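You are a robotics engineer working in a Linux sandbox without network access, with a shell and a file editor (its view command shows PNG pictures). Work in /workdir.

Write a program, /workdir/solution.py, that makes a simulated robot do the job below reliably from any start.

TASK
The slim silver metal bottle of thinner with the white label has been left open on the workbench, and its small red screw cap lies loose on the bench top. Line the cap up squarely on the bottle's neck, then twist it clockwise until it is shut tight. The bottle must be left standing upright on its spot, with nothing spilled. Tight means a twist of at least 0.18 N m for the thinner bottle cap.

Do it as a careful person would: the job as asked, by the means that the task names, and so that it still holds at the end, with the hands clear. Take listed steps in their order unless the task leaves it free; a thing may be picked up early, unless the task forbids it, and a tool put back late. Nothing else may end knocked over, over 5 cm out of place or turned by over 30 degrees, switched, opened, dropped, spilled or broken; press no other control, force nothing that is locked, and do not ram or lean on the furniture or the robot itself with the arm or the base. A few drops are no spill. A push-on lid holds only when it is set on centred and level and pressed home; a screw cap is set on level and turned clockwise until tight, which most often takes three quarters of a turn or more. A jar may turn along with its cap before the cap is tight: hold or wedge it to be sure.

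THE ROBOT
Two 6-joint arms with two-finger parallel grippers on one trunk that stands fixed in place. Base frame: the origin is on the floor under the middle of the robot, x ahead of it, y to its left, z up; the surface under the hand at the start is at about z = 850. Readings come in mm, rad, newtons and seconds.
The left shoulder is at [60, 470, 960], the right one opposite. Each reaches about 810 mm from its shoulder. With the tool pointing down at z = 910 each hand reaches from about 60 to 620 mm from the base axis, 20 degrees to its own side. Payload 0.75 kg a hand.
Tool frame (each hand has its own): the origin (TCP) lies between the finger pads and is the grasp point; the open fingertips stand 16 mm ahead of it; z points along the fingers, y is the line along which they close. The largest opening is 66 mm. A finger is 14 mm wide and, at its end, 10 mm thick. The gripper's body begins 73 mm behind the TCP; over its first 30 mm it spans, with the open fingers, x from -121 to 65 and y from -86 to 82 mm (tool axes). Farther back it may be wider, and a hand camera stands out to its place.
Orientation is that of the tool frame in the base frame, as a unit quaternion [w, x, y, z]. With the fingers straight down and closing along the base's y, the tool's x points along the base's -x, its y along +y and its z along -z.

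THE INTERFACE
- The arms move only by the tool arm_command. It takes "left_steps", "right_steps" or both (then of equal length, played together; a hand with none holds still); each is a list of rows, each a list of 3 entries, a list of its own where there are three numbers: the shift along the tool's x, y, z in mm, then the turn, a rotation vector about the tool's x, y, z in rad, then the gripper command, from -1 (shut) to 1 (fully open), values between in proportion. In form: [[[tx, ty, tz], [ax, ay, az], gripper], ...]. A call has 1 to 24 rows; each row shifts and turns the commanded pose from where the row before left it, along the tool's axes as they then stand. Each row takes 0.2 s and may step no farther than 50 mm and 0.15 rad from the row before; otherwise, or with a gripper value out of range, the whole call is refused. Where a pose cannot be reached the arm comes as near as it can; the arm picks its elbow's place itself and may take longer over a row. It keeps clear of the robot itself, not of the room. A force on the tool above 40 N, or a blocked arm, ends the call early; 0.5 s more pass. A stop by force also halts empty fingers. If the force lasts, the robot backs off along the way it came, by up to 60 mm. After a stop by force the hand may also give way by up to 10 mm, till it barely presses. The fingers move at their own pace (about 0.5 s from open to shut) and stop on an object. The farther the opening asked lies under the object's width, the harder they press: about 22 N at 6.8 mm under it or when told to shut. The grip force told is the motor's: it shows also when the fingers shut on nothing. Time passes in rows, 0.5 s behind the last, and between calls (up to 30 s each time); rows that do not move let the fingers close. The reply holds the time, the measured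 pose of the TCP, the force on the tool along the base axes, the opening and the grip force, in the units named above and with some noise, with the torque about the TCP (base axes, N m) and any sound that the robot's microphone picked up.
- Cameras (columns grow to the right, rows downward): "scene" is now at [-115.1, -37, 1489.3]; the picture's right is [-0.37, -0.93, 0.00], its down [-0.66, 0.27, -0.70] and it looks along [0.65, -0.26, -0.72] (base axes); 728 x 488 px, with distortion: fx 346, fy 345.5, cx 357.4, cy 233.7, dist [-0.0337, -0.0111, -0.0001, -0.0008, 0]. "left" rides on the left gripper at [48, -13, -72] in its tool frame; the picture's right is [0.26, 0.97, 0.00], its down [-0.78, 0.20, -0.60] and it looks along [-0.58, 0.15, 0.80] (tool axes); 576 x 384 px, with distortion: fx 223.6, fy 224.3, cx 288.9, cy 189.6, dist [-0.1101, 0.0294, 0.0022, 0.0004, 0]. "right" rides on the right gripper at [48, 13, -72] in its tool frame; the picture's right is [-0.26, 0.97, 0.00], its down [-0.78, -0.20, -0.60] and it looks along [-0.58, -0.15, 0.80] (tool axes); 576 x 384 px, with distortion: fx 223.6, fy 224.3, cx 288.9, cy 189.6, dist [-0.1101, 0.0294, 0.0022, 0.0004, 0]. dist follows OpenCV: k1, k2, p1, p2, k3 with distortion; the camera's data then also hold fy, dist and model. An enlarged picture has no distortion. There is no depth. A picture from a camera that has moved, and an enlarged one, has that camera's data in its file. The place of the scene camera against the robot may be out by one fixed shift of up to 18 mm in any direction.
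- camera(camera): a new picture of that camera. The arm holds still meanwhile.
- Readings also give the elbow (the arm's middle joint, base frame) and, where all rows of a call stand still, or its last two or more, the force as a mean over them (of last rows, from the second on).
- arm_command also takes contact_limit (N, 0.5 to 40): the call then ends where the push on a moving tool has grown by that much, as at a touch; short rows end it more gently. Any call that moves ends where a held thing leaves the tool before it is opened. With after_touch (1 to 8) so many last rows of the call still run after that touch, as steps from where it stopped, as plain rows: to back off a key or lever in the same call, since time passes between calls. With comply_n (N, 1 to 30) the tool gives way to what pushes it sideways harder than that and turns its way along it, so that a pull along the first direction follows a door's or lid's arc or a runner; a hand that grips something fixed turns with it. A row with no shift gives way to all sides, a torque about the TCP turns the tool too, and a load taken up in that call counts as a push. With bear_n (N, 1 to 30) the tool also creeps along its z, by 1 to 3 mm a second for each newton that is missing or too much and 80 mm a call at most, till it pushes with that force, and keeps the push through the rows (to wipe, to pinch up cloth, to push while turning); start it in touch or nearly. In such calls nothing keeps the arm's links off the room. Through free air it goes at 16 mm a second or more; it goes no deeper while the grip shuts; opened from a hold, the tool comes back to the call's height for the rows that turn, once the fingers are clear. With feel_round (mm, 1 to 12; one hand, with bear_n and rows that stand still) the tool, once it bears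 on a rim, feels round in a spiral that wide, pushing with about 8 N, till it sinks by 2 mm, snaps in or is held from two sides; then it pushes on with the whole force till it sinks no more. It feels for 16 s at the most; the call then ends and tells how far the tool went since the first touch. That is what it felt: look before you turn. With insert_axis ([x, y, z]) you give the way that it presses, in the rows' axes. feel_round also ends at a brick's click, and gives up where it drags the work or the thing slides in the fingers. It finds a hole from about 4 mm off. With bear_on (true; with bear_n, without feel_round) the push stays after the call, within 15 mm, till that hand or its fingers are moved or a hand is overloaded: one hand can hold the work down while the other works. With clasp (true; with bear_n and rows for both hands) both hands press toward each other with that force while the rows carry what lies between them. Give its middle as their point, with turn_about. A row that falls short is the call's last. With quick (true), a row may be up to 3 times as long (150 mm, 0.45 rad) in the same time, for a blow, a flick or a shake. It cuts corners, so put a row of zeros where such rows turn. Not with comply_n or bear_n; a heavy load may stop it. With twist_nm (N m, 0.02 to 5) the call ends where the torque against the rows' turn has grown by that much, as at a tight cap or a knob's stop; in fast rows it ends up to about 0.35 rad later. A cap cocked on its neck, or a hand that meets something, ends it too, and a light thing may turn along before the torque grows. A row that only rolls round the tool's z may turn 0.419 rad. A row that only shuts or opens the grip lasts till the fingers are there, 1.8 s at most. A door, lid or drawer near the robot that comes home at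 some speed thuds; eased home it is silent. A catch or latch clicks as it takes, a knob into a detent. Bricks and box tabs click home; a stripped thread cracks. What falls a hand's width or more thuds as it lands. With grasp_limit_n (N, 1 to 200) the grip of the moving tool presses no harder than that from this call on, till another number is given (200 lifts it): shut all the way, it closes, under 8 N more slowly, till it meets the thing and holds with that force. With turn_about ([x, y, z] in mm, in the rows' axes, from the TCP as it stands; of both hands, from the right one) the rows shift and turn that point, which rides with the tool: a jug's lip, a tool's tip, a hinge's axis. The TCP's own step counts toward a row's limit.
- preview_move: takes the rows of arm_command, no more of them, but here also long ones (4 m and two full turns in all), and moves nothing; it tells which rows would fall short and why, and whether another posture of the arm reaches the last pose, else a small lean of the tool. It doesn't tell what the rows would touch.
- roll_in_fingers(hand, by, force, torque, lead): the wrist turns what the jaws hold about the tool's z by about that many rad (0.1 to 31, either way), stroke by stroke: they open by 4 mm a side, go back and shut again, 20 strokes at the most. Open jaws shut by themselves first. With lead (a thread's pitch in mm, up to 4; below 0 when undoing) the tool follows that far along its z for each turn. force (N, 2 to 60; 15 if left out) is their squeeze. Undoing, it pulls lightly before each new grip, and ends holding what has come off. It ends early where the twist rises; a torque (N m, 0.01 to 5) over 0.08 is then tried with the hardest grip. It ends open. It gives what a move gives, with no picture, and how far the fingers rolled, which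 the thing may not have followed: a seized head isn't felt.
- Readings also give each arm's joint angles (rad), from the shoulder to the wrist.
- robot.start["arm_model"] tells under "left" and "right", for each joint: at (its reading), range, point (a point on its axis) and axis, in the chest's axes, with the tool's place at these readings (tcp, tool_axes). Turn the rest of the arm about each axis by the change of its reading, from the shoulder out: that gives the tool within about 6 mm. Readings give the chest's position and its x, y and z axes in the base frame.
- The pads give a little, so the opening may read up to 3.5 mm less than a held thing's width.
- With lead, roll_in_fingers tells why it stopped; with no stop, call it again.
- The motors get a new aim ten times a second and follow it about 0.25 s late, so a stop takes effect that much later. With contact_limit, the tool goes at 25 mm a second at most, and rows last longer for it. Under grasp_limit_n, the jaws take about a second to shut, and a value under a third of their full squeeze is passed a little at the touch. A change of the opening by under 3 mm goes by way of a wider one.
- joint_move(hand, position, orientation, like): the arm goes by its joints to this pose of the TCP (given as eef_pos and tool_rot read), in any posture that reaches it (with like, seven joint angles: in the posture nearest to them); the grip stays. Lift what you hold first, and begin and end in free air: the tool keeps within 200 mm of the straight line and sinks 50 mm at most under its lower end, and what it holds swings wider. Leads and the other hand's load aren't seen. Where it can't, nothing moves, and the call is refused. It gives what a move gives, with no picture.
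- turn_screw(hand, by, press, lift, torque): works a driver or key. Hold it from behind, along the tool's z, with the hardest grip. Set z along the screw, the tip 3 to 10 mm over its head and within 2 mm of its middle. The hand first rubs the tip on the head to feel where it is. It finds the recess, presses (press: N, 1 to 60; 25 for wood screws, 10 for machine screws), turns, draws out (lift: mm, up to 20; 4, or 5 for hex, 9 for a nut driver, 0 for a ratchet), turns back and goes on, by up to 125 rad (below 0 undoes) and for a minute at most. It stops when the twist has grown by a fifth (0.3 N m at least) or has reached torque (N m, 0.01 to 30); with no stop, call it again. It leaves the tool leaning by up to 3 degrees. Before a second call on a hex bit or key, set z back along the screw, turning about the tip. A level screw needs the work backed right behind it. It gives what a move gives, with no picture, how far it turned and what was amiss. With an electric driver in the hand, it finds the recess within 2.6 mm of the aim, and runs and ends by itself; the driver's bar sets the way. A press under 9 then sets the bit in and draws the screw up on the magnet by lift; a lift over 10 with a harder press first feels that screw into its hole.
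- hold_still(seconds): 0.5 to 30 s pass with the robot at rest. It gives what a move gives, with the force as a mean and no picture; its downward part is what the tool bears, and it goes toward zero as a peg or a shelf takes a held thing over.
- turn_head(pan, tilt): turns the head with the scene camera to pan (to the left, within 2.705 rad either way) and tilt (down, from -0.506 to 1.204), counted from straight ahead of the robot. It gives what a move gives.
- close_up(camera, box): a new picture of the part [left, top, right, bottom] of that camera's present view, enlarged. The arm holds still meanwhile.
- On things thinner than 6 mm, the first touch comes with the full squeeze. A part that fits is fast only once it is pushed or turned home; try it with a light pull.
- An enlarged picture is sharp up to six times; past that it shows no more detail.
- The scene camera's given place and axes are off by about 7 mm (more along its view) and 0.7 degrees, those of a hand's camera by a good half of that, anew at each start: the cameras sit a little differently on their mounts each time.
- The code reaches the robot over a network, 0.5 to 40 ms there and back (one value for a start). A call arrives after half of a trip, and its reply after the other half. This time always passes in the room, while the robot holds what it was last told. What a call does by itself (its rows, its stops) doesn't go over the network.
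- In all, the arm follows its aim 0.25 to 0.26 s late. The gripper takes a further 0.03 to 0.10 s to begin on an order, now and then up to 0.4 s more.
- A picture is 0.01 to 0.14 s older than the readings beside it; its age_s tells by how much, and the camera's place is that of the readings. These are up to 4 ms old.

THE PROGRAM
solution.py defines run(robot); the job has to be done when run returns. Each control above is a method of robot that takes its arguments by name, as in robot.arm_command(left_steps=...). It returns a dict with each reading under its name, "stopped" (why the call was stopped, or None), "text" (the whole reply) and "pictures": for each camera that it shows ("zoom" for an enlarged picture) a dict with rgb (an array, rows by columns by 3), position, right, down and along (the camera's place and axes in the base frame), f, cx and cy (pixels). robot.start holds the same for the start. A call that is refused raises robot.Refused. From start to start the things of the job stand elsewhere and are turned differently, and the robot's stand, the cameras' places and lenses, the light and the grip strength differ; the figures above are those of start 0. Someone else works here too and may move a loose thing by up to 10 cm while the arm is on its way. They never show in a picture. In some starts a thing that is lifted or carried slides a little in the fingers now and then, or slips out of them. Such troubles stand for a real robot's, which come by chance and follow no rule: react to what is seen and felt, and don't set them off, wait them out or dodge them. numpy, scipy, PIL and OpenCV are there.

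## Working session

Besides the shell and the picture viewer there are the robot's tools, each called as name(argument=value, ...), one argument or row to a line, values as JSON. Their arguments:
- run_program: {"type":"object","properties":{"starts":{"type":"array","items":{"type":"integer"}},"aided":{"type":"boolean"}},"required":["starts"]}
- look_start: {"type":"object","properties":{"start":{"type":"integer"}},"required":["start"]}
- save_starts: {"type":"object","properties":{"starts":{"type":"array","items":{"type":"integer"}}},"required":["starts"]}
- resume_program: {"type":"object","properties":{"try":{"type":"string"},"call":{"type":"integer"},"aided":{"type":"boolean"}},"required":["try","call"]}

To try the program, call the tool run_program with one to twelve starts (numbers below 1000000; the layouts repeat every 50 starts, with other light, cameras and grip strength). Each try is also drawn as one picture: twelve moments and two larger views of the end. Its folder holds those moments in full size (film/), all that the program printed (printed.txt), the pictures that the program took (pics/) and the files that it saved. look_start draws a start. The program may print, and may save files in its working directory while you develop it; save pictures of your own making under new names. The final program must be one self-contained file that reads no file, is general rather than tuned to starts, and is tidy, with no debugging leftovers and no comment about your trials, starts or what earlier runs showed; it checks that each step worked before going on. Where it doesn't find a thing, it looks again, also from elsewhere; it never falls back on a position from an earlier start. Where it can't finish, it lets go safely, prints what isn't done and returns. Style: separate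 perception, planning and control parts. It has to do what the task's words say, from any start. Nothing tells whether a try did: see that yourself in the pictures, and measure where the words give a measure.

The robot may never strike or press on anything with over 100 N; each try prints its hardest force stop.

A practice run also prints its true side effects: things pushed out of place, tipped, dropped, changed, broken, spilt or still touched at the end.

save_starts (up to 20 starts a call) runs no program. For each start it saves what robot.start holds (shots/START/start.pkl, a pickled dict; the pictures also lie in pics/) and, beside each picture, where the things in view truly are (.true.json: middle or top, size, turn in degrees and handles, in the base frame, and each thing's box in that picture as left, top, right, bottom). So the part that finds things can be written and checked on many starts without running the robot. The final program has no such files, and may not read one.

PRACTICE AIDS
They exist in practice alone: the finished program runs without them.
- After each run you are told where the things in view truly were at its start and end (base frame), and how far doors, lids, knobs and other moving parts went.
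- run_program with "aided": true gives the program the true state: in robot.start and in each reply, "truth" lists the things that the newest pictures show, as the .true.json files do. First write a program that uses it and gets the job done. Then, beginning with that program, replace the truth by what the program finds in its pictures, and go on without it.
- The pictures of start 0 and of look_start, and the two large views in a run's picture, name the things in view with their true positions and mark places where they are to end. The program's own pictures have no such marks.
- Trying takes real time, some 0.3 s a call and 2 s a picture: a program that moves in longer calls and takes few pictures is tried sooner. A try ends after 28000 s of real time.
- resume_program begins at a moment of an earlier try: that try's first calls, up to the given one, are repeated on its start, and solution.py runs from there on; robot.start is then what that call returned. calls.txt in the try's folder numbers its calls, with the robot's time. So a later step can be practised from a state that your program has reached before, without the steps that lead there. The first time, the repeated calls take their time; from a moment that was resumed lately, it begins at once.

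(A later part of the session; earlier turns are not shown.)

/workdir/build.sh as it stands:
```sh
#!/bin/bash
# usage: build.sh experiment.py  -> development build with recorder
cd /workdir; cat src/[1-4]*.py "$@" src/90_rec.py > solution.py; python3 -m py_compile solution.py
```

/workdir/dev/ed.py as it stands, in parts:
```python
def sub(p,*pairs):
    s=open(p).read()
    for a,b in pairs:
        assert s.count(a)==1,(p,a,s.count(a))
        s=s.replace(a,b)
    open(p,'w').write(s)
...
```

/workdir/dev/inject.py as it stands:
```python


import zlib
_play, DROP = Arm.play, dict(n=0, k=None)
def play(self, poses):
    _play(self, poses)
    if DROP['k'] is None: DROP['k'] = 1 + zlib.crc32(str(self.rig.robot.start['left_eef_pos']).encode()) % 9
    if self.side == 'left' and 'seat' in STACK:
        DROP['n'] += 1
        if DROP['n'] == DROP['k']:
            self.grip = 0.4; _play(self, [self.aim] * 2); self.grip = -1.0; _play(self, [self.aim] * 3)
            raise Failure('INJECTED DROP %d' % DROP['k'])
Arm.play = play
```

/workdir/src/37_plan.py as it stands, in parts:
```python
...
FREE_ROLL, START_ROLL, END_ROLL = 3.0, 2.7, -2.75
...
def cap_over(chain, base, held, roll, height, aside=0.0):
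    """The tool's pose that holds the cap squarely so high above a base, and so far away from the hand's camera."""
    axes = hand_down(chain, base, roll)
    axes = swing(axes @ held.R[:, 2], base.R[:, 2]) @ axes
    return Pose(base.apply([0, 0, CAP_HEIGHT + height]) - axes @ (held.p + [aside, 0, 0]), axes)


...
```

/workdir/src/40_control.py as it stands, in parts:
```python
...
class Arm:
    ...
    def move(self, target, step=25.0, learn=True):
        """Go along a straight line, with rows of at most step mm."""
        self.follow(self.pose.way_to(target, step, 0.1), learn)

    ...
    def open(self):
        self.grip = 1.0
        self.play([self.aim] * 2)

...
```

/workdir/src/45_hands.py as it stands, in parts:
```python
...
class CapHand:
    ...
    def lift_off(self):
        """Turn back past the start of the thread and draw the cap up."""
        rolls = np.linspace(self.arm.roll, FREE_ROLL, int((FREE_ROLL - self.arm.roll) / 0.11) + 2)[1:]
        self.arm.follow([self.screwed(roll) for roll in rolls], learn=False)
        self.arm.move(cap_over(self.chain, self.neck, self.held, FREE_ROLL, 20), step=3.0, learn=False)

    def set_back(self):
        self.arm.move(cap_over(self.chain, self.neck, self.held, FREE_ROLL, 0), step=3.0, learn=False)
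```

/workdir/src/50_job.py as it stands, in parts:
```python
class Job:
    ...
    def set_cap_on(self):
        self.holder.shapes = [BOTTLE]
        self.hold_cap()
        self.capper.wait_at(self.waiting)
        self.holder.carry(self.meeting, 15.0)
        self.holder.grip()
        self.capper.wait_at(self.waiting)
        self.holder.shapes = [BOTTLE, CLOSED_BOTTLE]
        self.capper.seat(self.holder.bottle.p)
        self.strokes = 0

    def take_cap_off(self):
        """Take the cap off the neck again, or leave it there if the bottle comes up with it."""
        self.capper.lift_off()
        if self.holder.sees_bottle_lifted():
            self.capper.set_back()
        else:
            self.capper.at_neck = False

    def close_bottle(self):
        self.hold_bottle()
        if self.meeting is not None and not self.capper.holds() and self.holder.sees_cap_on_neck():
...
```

```bash
cd /workdir; cp -r src /tmp/src_v5; python3 - <<'E'
exec(open('dev/ed.py').read())
sub('src/50_job.py',("""        else:
            self.capper.at_neck = False

    def close_bottle""","""        else:
            self.capper.leave_neck()

    def close_bottle"""),
("""        self.capper.lift_off()
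        if self.holder""","""        self.strokes = 0
        self.capper.lift_off()
        if self.holder"""))
sub('src/45_hands.py',("""    def set_back(self):
""","""    def leave_neck(self):
        self.at_neck = False
        self.arm.move(cap_over(self.chain, self.neck, self.held, START_ROLL, 40), step=8.0)

    def set_back(self):
"""))
E
./build.sh src/50_job.py dev/inject2.py; tail -30 runs/029_start35/trace.txt | cut -c1-220
```

```text
[304 t=400] return_bottle
[304 t=400] return_bottle/park
[310 t=411] return_bottle/hold_bottle
     [310] CLOSED_BOTTLE sup 0.63 merit 331 p [379.2 119.8 985.3] tilt [ 7.2 -1.6] d [0.2 0.5 0.4]
[311 t=411] return_bottle/carry
     [311] truth thinner bottle [361.0, 125.0, 933.0] tilt 1 yaw -65.0
     [311] truth thinner bottle cap [362.0, 126.0, 1009.0] tilt 1 yaw 18.0
     [312] CLOSED_BOTTLE sup 0.63 merit 345 p [379.7 120.7 997. ] tilt [ 7.6 -0.8] d [ 0.2  0.2 -0.3]
     [313] truth thinner bottle [392.0, 65.0, 939.0] tilt 1 yaw -70.0
     [313] truth thinner bottle cap [393.0, 67.0, 1015.0] tilt 1 yaw 13.0
     [314] CLOSED_BOTTLE sup 0.65 merit 374 p [ 409.5   60.2 1003.3] tilt [ 7.2 -1.6] d [0.7 0.4 0.2]
     [315] truth thinner bottle [425.0, 7.0, 940.0] tilt 1 yaw -75.0
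     [315] truth thinner bottle cap [426.0, 7.0, 1016.0] tilt 1 yaw 7.0
     [316] CLOSED_BOTTLE sup 0.64 merit 389 p [ 441.9   -0.2 1004.7] tilt [ 7.1 -2.5] d [0.8 0.4 0.1]
     [317] truth thinner bottle [456.0, -53.0, 941.0] tilt 1 yaw -81.0
     [317] truth thinner bottle cap [457.0, -52.0, 1017.0] tilt 1 yaw 1.0
     [318] CLOSED_BOTTLE sup 0.69 merit 394 p [ 471.8  -60.2 1005.3] tilt [ 6.3 -3.2] d [0.3 0.3 0. ]
[319 t=424] return_bottle/carry/set_down
     [319] truth thinner bottle [456.0, -53.0, 926.0] tilt 1 yaw -81.0
     [319] truth thinner bottle cap [457.0, -53.0, 1003.0] tilt 1 yaw 1.0
     [320] truth thinner bottle [456.0, -53.0, 922.0] tilt 1 yaw -81.0
     [320] truth thinner bottle cap [457.0, -53.0, 999.0] tilt 1 yaw 1.0
     [322] truth thinner bottle cap [458.0, -52.0, 996.0] tilt 0 yaw 1.0
     lower 5 calls, rests [ 1.8  0.9 -0.4]
     [325] CLOSED_BOTTLE sup 0.62 merit 361 p [472.5 -59.2 984.7] tilt [ 5.9 -3.6] d [ 1.   1.6 -0.6]
[326 t=431] return_bottle/withdraw
[329 t=438] check_result
     [331] find CLOSED_BOTTLE [473.3 -59.9 990. ] sup 0.71
Done: the cap is tight and the bottle stands on its spot.
calls 332 MB 196 sim 439 real 1034 cpu 167
```

run_program(
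  starts=[35,43,49,48],
  aided=true,
)

```text
start 35: the program ran to its end; ended at 333 s after 282 calls; force stops 0; side effects: none; picture: runs/030_start35/film.png
truly, at the start (base frame, mm): thinner bottle middle [456.0, -52.0, 920.0], turned -78.0 degrees; thinner bottle cap middle [400.0, 70.0, 856.0], turned -90.0 degrees; foam tailplane middle [637.0, -810.0, 854.0], turned -99.0 degrees; blue servo middle [625.0, 215.0, 863.0], turned -55.0 degrees
truly, at the end (base frame, mm): thinner bottle middle [459.0, -52.0, 920.0], turned -81.0 degrees; thinner bottle cap middle [459.0, -52.0, 996.0], turned -19.0 degrees; plywood wing rib middle [616.0, -349.0, 851.0], turned -82.0 degrees; spruce block middle [755.0, -120.0, 859.0], turned -90.0 degrees; blue servo's arm middle [631.0, 206.0, 878.0], turned to -0.0 degrees (shut -90.0, open 90.0)
truly, parts that move: bench scale tare button slides from 0 (shut) to 2 (open) mm: -0 at the start, -0 to -0 on the way, -0 at the end; blue servo's arm turns from -90 (shut) to 90 (open) degrees: -0 at the start, -0 to -0 on the way, -0 at the end; top drawer slides from 0 (shut) to 380 (open) mm: 0 at the start, 0 to 0 on the way, 0 at the end
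CASE 35 ['liftoff']
Trying again: the cap did not take the thread.
Done: the cap is tight and the bottle stands on its spot.
calls 283 MB 190 sim 333 real 801 cpu 108

start 43: the program ran to its end; ended at 295 s after 248 calls; force stops 0; side effects: none; picture: runs/030_start43/film.png
truly, at the start (base frame, mm): thinner bottle middle [306.0, -54.0, 920.0], turned -141.0 degrees; thinner bottle cap middle [350.0, 70.0, 856.0], turned -90.0 degrees; plywood wing rib middle [566.0, -349.0, 851.0], turned -82.0 degrees; blue servo middle [575.0, 215.0, 863.0], turned -55.0 degrees
truly, at the end (base frame, mm): thinner bottle middle [306.0, -53.0, 920.0], turned -146.0 degrees; thinner bottle cap middle [306.0, -53.0, 996.0], turned 22.0 degrees; plywood wing rib middle [566.0, -349.0, 851.0], turned -82.0 degrees; plywood wing rib middle [575.0, 388.0, 851.0], turned -102.0 degrees; blue servo's arm middle [581.0, 206.0, 878.0], turned to -0.0 degrees (shut -90.0, open 90.0); blue servo middle [575.0, 215.0, 863.0], turned -55.0 degrees
truly, parts that move: blue servo's arm turns from -90 (shut) to 90 (open) degrees: -0 at the start, -0 to -0 on the way, -0 at the end; top drawer slides from 0 (shut) to 380 (open) mm: 0 at the start, 0 to 0 on the way, 0 at the end
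CASE 43 ['liftoff']
Setting the bottle down: it has slid in the fingers.
Trying again: the cap did not take the thread.
Done: the cap is tight and the bottle stands on its spot.
calls 249 MB 187 sim 295 real 734 cpu 98

start 49: the program ran to its end; ended at 336 s after 283 calls; force stops 0; side effects: none; picture: runs/030_start49/film.png
truly, at the start (base frame, mm): thinner bottle middle [526.0, 25.0, 920.0], turned -30.0 degrees; thinner bottle cap middle [400.0, 120.0, 856.0], turned -90.0 degrees; foam tailplane middle [637.0, -761.0, 854.0], turned -99.0 degrees; blue servo middle [625.0, 265.0, 863.0], turned -55.0 degrees
truly, at the end (base frame, mm): thinner bottle middle [527.0, 28.0, 920.0], turned -30.0 degrees; thinner bottle cap middle [527.0, 28.0, 996.0], turned -18.0 degrees; plywood wing rib middle [615.0, -299.0, 851.0], turned -82.0 degrees; spruce block middle [755.0, -70.0, 859.0], turned -90.0 degrees; blue servo's arm middle [631.0, 256.0, 878.0], turned to -0.0 degrees (shut -90.0, open 90.0); plywood panel middle [755.0, 130.0, 856.0], turned -90.0 degrees; blue servo middle [625.0, 265.0, 863.0], turned -55.0 degrees; bench scale tare button middle [698.0, -329.0, 869.0], slid to -0.0 (shut 0.0, open 2.0); bench scale middle [790.0, -285.0, 859.0], turned -97.0 degrees
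truly, parts that move: blue servo's arm turns from -90 (shut) to 90 (open) degrees: -0 at the start, -0 to -0 on the way, -0 at the end; bench scale tare button slides from 0 (shut) to 2 (open) mm: -0 at the start, -0 to -0 on the way, -0 at the end; top drawer slides from 0 (shut) to 380 (open) mm: 0 at the start, 0 to 0 on the way, 0 at the end
CASE 49 ['liftoff']
Setting the bottle down: it has slid in the fingers.
Trying again: the cap did not take the thread.
Done: the cap is tight and the bottle stands on its spot.
calls 284 MB 189 sim 336 real 807 cpu 112

start 48: the program ran to its end; ended at 405 s after 345 calls; force stops 0; side effects: none; picture: runs/030_start48/film.png
truly, at the start (base frame, mm): thinner bottle middle [388.0, -66.0, 920.0], turned 151.0 degrees; thinner bottle cap middle [300.0, 70.0, 856.0], turned -90.0 degrees; blue servo middle [525.0, 215.0, 863.0], turned -55.0 degrees; plywood wing rib middle [515.0, -349.0, 851.0], turned -82.0 degrees; plywood panel middle [655.0, 80.0, 856.0], turned -90.0 degrees
truly, at the end (base frame, mm): thinner bottle middle [390.0, -63.0, 920.0], turned 152.0 degrees; thinner bottle cap middle [390.0, -63.0, 996.0], turned -138.0 degrees; plywood wing rib middle [515.0, -349.0, 851.0], turned -82.0 degrees; spruce block middle [655.0, -120.0, 859.0], turned -90.0 degrees; plywood wing rib middle [525.0, 388.0, 851.0], turned -102.0 degrees; blue servo's arm middle [531.0, 206.0, 878.0], turned to -0.0 degrees (shut -90.0, open 90.0); blue servo middle [525.0, 215.0, 863.0], turned -55.0 degrees; bench scale tare button middle [598.0, -379.0, 869.0], slid to -0.0 (shut 0.0, open 2.0); plywood panel middle [655.0, 80.0, 856.0], turned -90.0 degrees
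truly, parts that move: bench scale tare button slides from 0 (shut) to 2 (open) mm: -0 at the start, -0 to -0 on the way, -0 at the end; blue servo's arm turns from -90 (shut) to 90 (open) degrees: -0 at the start, -0 to -0 on the way, -0 at the end; top drawer slides from 0 (shut) to 380 (open) mm: 0 at the start, 0 to 0 on the way, 0 at the end
CASE 48 ['stroke', 'liftoff']
Trying again: the cap did not take the thread.
Trying again: the cap is not tight yet.
Trying again: the cap did not take the thread.
Trying again: the cap is not tight yet.
Done: the cap is tight and the bottle stands on its spot.
calls 346 MB 197 sim 405 real 943 cpu 115
```

```bash
cd /workdir; ./build.sh src/50_job.py dev/inject.py
```

```text
(no output)
```

run_program(
  starts=[1,5,9,14,18,22,27,33],
  aided=true,
)

```text
start 1: the program ran to its end; ended at 260 s after 212 calls; force stops 0; side effects: none; picture: runs/031_start1/film.png
truly, at the start (base frame, mm): thinner bottle middle [441.0, -65.0, 920.0], turned -22.0 degrees; thinner bottle cap middle [350.0, 70.0, 856.0], turned -90.0 degrees; plywood wing rib middle [566.0, -349.0, 851.0], turned -82.0 degrees; blue servo middle [575.0, 215.0, 863.0], turned -55.0 degrees
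truly, at the end (base frame, mm): thinner bottle middle [444.0, -66.0, 920.0], turned -29.0 degrees; thinner bottle cap middle [444.0, -66.0, 996.0], turned -12.0 degrees; plywood wing rib middle [566.0, -349.0, 851.0], turned -82.0 degrees; spruce block middle [705.0, -120.0, 859.0], turned -90.0 degrees; plywood wing rib middle [575.0, 388.0, 851.0], turned -102.0 degrees; blue servo's arm middle [581.0, 206.0, 878.0], turned to -0.0 degrees (shut -90.0, open 90.0); blue servo middle [575.0, 215.0, 863.0], turned -55.0 degrees; plywood panel middle [705.0, 80.0, 856.0], turned -90.0 degrees
truly, parts that move: blue servo's arm turns from -90 (shut) to 90 (open) degrees: -0 at the start, -0 to -0 on the way, -0 at the end; bench scale tare button slides from 0 (shut) to 2 (open) mm: -0 at the start, -0 to -0 on the way, -0 at the end; top drawer slides from 0 (shut) to 380 (open) mm: 0 at the start, 0 to 0 on the way, 0 at the end
Trying again: INJECTED DROP 8.
Setting the bottle down: it has slid in the fingers.
Done: the cap is tight and the bottle stands on its spot.
calls 213 MB 185 sim 260 real 608 cpu 89

start 5: the program ran to its end; ended at 258 s after 217 calls; force stops 0; side effects: none; picture: runs/031_start5/film.png
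truly, at the start (base frame, mm): thinner bottle middle [301.0, -36.0, 920.0], turned 44.0 degrees; thinner bottle cap middle [350.0, 70.0, 856.0], turned -90.0 degrees; blue servo middle [575.0, 215.0, 863.0], turned -55.0 degrees
truly, at the end (base frame, mm): thinner bottle middle [299.0, -34.0, 920.0], turned 42.0 degrees; thinner bottle cap middle [299.0, -34.0, 996.0], turned 6.0 degrees; plywood wing rib middle [575.0, 388.0, 851.0], turned -102.0 degrees; blue servo's arm middle [581.0, 206.0, 878.0], turned to -0.0 degrees (shut -90.0, open 90.0); plywood wing rib middle [566.0, -349.0, 851.0], turned -82.0 degrees; blue servo middle [575.0, 215.0, 863.0], turned -55.0 degrees
truly, parts that move: blue servo's arm turns from -90 (shut) to 90 (open) degrees: -0 at the start, -0 to -0 on the way, -0 at the end; top drawer slides from 0 (shut) to 380 (open) mm: 0 at the start, 0 to 0 on the way, 0 at the end
Trying again: INJECTED DROP 1.
Done: the cap is tight and the bottle stands on its spot.
calls 218 MB 187 sim 257 real 596 cpu 90

start 9: the program ran to its end; ended at 297 s after 238 calls; force stops 0; side effects: none; picture: runs/031_start9/film.png
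truly, at the start (base frame, mm): thinner bottle middle [370.0, -144.0, 920.0], turned 14.0 degrees; thinner bottle cap middle [400.0, 70.0, 856.0], turned -90.0 degrees; plywood wing rib middle [616.0, -349.0, 851.0], turned -82.0 degrees; blue servo middle [625.0, 215.0, 863.0], turned -55.0 degrees
truly, at the end (base frame, mm): thinner bottle middle [372.0, -142.0, 920.0], turned 17.0 degrees; thinner bottle cap middle [372.0, -142.0, 996.0], turned -34.0 degrees; plywood wing rib middle [616.0, -349.0, 851.0], turned -82.0 degrees
truly, parts that move: bench scale tare button slides from 0 (shut) to 2 (open) mm: -0 at the start, -0 to -0 on the way, -0 at the end; blue servo's arm turns from -90 (shut) to 90 (open) degrees: -0 at the start, -0 to -0 on the way, -0 at the end; top drawer slides from 0 (shut) to 380 (open) mm: 0 at the start, 0 to 0 on the way, 0 at the end
Trying again: INJECTED DROP 4.
Done: the cap is tight and the bottle stands on its spot.
calls 239 MB 187 sim 297 real 713 cpu 101

start 14: the program ran to its end; ended at 408 s after 329 calls; force stops 0; side effects: none; picture: runs/031_start14/film.png
truly, at the start (base frame, mm): thinner bottle middle [348.0, -20.0, 920.0], turned 61.0 degrees; thinner bottle cap middle [350.0, 70.0, 856.0], turned -90.0 degrees; plywood wing rib middle [566.0, -349.0, 851.0], turned -82.0 degrees; blue servo middle [575.0, 215.0, 863.0], turned -55.0 degrees
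truly, at the end (base frame, mm): thinner bottle middle [350.0, -16.0, 920.0], turned 57.0 degrees; thinner bottle cap middle [350.0, -16.0, 996.0], turned -8.0 degrees; plywood wing rib middle [566.0, -349.0, 851.0], turned -82.0 degrees; plywood wing rib middle [575.0, 388.0, 851.0], turned -102.0 degrees; blue servo's arm middle [581.0, 206.0, 878.0], turned to -0.0 degrees (shut -90.0, open 90.0); blue servo middle [575.0, 215.0, 863.0], turned -55.0 degrees
truly, parts that move: blue servo's arm turns from -90 (shut) to 90 (open) degrees: -0 at the start, -0 to -0 on the way, -0 at the end; bench scale tare button slides from 0 (shut) to 2 (open) mm: -0 at the start, -0 to -0 on the way, -0 at the end; top drawer slides from 0 (shut) to 380 (open) mm: 0 at the start, 0 to 0 on the way, 0 at the end; second drawer slides from 0 (shut) to 380 (open) mm: 0 at the start, 0 to 0 on the way, 0 at the end
Trying again: INJECTED DROP 8.
Done: the cap is tight and the bottle stands on its spot.
calls 330 MB 199 sim 407 real 1048 cpu 131

start 18: the program ran to its end; ended at 264 s after 230 calls; force stops 0; side effects: none; picture: runs/031_start18/film.png
truly, at the start (base frame, mm): thinner bottle middle [491.0, -21.0, 920.0], turned 114.0 degrees; thinner bottle cap middle [350.0, 70.0, 856.0], turned -90.0 degrees; plywood wing rib middle [566.0, -349.0, 851.0], turned -82.0 degrees; blue servo middle [575.0, 215.0, 863.0], turned -55.0 degrees
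truly, at the end (base frame, mm): thinner bottle middle [490.0, -19.0, 920.0], turned 114.0 degrees; thinner bottle cap middle [490.0, -19.0, 996.0], turned 5.0 degrees; spruce block middle [705.0, -120.0, 859.0], turned -90.0 degrees; plywood wing rib middle [566.0, -349.0, 851.0], turned -82.0 degrees; blue servo's arm middle [581.0, 206.0, 878.0], turned to -0.0 degrees (shut -90.0, open 90.0); plywood panel middle [705.0, 80.0, 856.0], turned -90.0 degrees; blue servo middle [575.0, 215.0, 863.0], turned -55.0 degrees; bench scale tare button middle [648.0, -379.0, 869.0], slid to -0.0 (shut 0.0, open 2.0); plywood wing rib middle [575.0, 388.0, 851.0], turned -102.0 degrees; bench scale middle [740.0, -335.0, 859.0], turned -97.0 degrees
truly, parts that move: blue servo's arm turns from -90 (shut) to 90 (open) degrees: -0 at the start, -0 to -0 on the way, -0 at the end; bench scale tare button slides from 0 (shut) to 2 (open) mm: -0 at the start, -0 to -0 on the way, -0 at the end; top drawer slides from 0 (shut) to 380 (open) mm: 0 at the start, 0 to 0 on the way, 0 at the end
Trying again: INJECTED DROP 9.
Done: the cap is tight and the bottle stands on its spot.
calls 231 MB 190 sim 264 real 623 cpu 95

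start 22: the program ran to its end; ended at 270 s after 228 calls; force stops 0; side effects: none; picture: runs/031_start22/film.png
truly, at the start (base frame, mm): thinner bottle middle [325.0, -147.0, 920.0], turned -145.0 degrees; plywood wing rib middle [515.0, -399.0, 851.0], turned -82.0 degrees; plywood wing rib middle [525.0, 338.0, 851.0], turned -102.0 degrees; bench scale tare button middle [598.0, -429.0, 869.0], slid to -0.0 (shut 0.0, open 2.0); glued foam panel middle [630.0, 535.0, 857.0], turned -76.0 degrees; red flight pack middle [660.0, 400.0, 869.0], turned -81.0 degrees; bench scale middle [690.0, -385.0, 859.0], turned -97.0 degrees; spruce block middle [655.0, -170.0, 859.0], turned -90.0 degrees; green flight pack middle [675.0, 312.0, 869.0], turned -94.0 degrees; top drawer middle [413.0, 575.0, 711.0], slid to 0.0 (shut 0.0, open 380.0); blue servo middle [525.0, 165.0, 863.0], turned -55.0 degrees; blue servo's arm middle [531.0, 156.0, 878.0], turned to -0.0 degrees (shut -90.0, open 90.0); voltage checker middle [715.0, 309.0, 893.0], turned -94.0 degrees; battery box lid middle [683.0, 730.0, 921.0], turned to -0.0 degrees (shut 0.0, open 105.0); white flight pack middle [650.0, 224.0, 869.0], turned -104.0 degrees; thinner bottle cap middle [300.0, 20.0, 856.0], turned -90.0 degrees
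truly, at the end (base frame, mm): thinner bottle middle [326.0, -145.0, 920.0], turned -145.0 degrees; thinner bottle cap middle [326.0, -145.0, 996.0], turned 27.0 degrees; plywood wing rib middle [515.0, -399.0, 851.0], turned -82.0 degrees; plywood wing rib middle [525.0, 338.0, 851.0], turned -102.0 degrees; blue servo's arm middle [531.0, 156.0, 878.0], turned to -0.0 degrees (shut -90.0, open 90.0); blue servo middle [525.0, 165.0, 863.0], turned -55.0 degrees; bench scale tare button middle [598.0, -429.0, 869.0], slid to -0.0 (shut 0.0, open 2.0); spruce block middle [655.0, -170.0, 859.0], turned -90.0 degrees
truly, parts that move: bench scale tare button slides from 0 (shut) to 2 (open) mm: -0 at the start, -0 to -0 on the way, -0 at the end; top drawer slides from 0 (shut) to 380 (open) mm: 0 at the start, 0 to 0 on the way, 0 at the end; blue servo's arm turns from -90 (shut) to 90 (open) degrees: -0 at the start, -0 to -0 on the way, -0 at the end; battery box lid turns from 0 (shut) to 105 (open) degrees: -0 at the start, -0 to -0 on the way, -0 at the end
Trying again: INJECTED DROP 9.
Done: the cap is tight and the bottle stands on its spot.
calls 229 MB 187 sim 270 real 636 cpu 89

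start 27: the program ran to its end; ended at 235 s after 194 calls; force stops 0; side effects: none; picture: runs/031_start27/film.png
truly, at the start (base frame, mm): thinner bottle middle [387.0, -106.0, 920.0], turned 120.0 degrees; thinner bottle cap middle [400.0, 120.0, 856.0], turned -90.0 degrees; blue servo's arm middle [631.0, 256.0, 878.0], turned to -0.0 degrees (shut -90.0, open 90.0)
truly, at the end (base frame, mm): thinner bottle middle [388.0, -104.0, 920.0], turned 124.0 degrees; thinner bottle cap middle [388.0, -104.0, 996.0], turned 1.0 degrees; plywood wing rib middle [616.0, -299.0, 851.0], turned -82.0 degrees; bench scale tare button middle [698.0, -329.0, 869.0], slid to -0.0 (shut 0.0, open 2.0)
truly, parts that move: blue servo's arm turns from -90 (shut) to 90 (open) degrees: -0 at the start, -0 to -0 on the way, -0 at the end; bench scale tare button slides from 0 (shut) to 2 (open) mm: -0 at the start, -0 to -0 on the way, -0 at the end; top drawer slides from 0 (shut) to 380 (open) mm: 0 at the start, 0 to 0 on the way, 0 at the end
Trying again: INJECTED DROP 9.
Done: the cap is tight and the bottle stands on its spot.
calls 195 MB 183 sim 235 real 561 cpu 78

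start 33: the program ran to its end; ended at 266 s after 220 calls; force stops 0; side effects: none; picture: runs/031_start33/film.png
truly, at the start (base frame, mm): thinner bottle middle [405.0, -147.0, 920.0], turned 76.0 degrees; thinner bottle cap middle [400.0, 70.0, 856.0], turned -90.0 degrees; plywood wing rib middle [616.0, -349.0, 851.0], turned -82.0 degrees
truly, at the end (base frame, mm): thinner bottle middle [408.0, -143.0, 920.0], turned 72.0 degrees; thinner bottle cap middle [408.0, -143.0, 996.0], turned -18.0 degrees; plywood wing rib middle [616.0, -349.0, 851.0], turned -82.0 degrees; bench scale tare button middle [698.0, -379.0, 869.0], slid to -0.0 (shut 0.0, open 2.0)
truly, parts that move: bench scale tare button slides from 0 (shut) to 2 (open) mm: -0 at the start, -0 to -0 on the way, -0 at the end; blue servo's arm turns from -90 (shut) to 90 (open) degrees: -0 at the start, -0 to -0 on the way, -0 at the end; top drawer slides from 0 (shut) to 380 (open) mm: 0 at the start, 0 to 0 on the way, 0 at the end
Trying again: INJECTED DROP 2.
Done: the cap is tight and the bottle stands on its spot.
calls 221 MB 186 sim 266 real 630 cpu 89
```

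```bash
cd /workdir; for r in runs/031_start*; do echo $r; grep '^     twist' $r/trace.txt | awk '{printf "  first: %s %s %s ... last:", $2,$3,$4; for(i=NF-7;i<=NF;i++) printf " %s",$i; print ""}'; done; grep -n -i 'sound\|crack' runs/03[01]*/trace.txt | cut -c1-200 | head -20
```

```text
runs/031_start1
  first: 0.18:0.09/-0.03 0.38:0.06/0.09 0.58:0.06/0.08 ... last: 4.45:0.30/0.22 4.48:0.31/0.29 4.53:0.30/0.27 4.57:0.30/0.22 4.60:0.27/0.14 4.64:0.22/0.16 4.68:0.37/0.29 4.72:0.43/0.23
runs/031_start14
  first: 0.19:0.05/0.02 0.39:0.06/0.03 0.59:0.07/0.09 ... last: 3.80:0.04/0.01 4.00:0.06/-0.03 4.20:0.08/-0.05 4.40:0.22/0.10 4.43:0.25/0.25 4.47:0.25/0.22 4.51:0.32/0.26 4.55:0.32/0.24
runs/031_start18
  first: 0.20:0.08/0.08 0.41:0.04/-0.00 0.61:0.06/-0.00 ... last: 4.00:0.03/0.01 4.20:0.06/0.06 4.39:0.20/0.15 4.44:0.23/0.19 4.47:0.27/0.23 4.51:0.29/0.29 4.54:0.37/0.25 4.58:0.41/0.25
runs/031_start22
  first: 0.22:0.07/0.11 0.42:0.03/0.03 0.63:0.03/0.07 ... last: 4.03:0.09/0.08 4.23:0.09/0.03 4.43:0.23/0.12 4.46:0.28/0.17 4.50:0.32/0.28 4.54:0.32/0.21 4.57:0.31/0.22 4.61:0.34/0.27
runs/031_start27
  first: 0.20:0.08/0.06 0.40:0.10/0.07 0.60:0.06/0.01 ... last: 4.00:0.05/0.11 4.20:0.05/0.03 4.38:0.21/0.21 4.43:0.26/0.25 4.46:0.29/0.22 4.50:0.32/0.23 4.53:0.36/0.30 4.58:0.40/0.33
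runs/031_start33
  first: 0.21:0.03/-0.02 0.41:0.08/-0.06 0.61:0.07/0.02 ... last: 4.44:0.22/0.16 4.47:0.24/0.23 4.51:0.29/0.19 4.55:0.32/0.20 4.58:0.35/0.23 4.62:0.32/0.16 4.67:0.39/0.21 4.71:0.40/0.31
runs/031_start5
  first: 0.19:0.07/0.03 0.40:0.07/-0.02 0.60:0.03/0.10 ... last: 3.79:0.07/0.13 3.99:0.04/0.04 4.19:0.06/0.04 4.38:0.19/0.14 4.42:0.21/0.15 4.46:0.26/0.18 4.50:0.33/0.27 4.53:0.36/0.23
runs/031_start9
  first: 0.19:0.04/0.07 0.38:0.05/0.03 0.59:0.05/-0.03 ... last: 3.99:0.01/0.05 4.19:0.07/0.08 4.38:0.21/0.18 4.42:0.24/0.16 4.45:0.26/0.19 4.49:0.29/0.20 4.53:0.34/0.25 4.57:0.38/0.27
```

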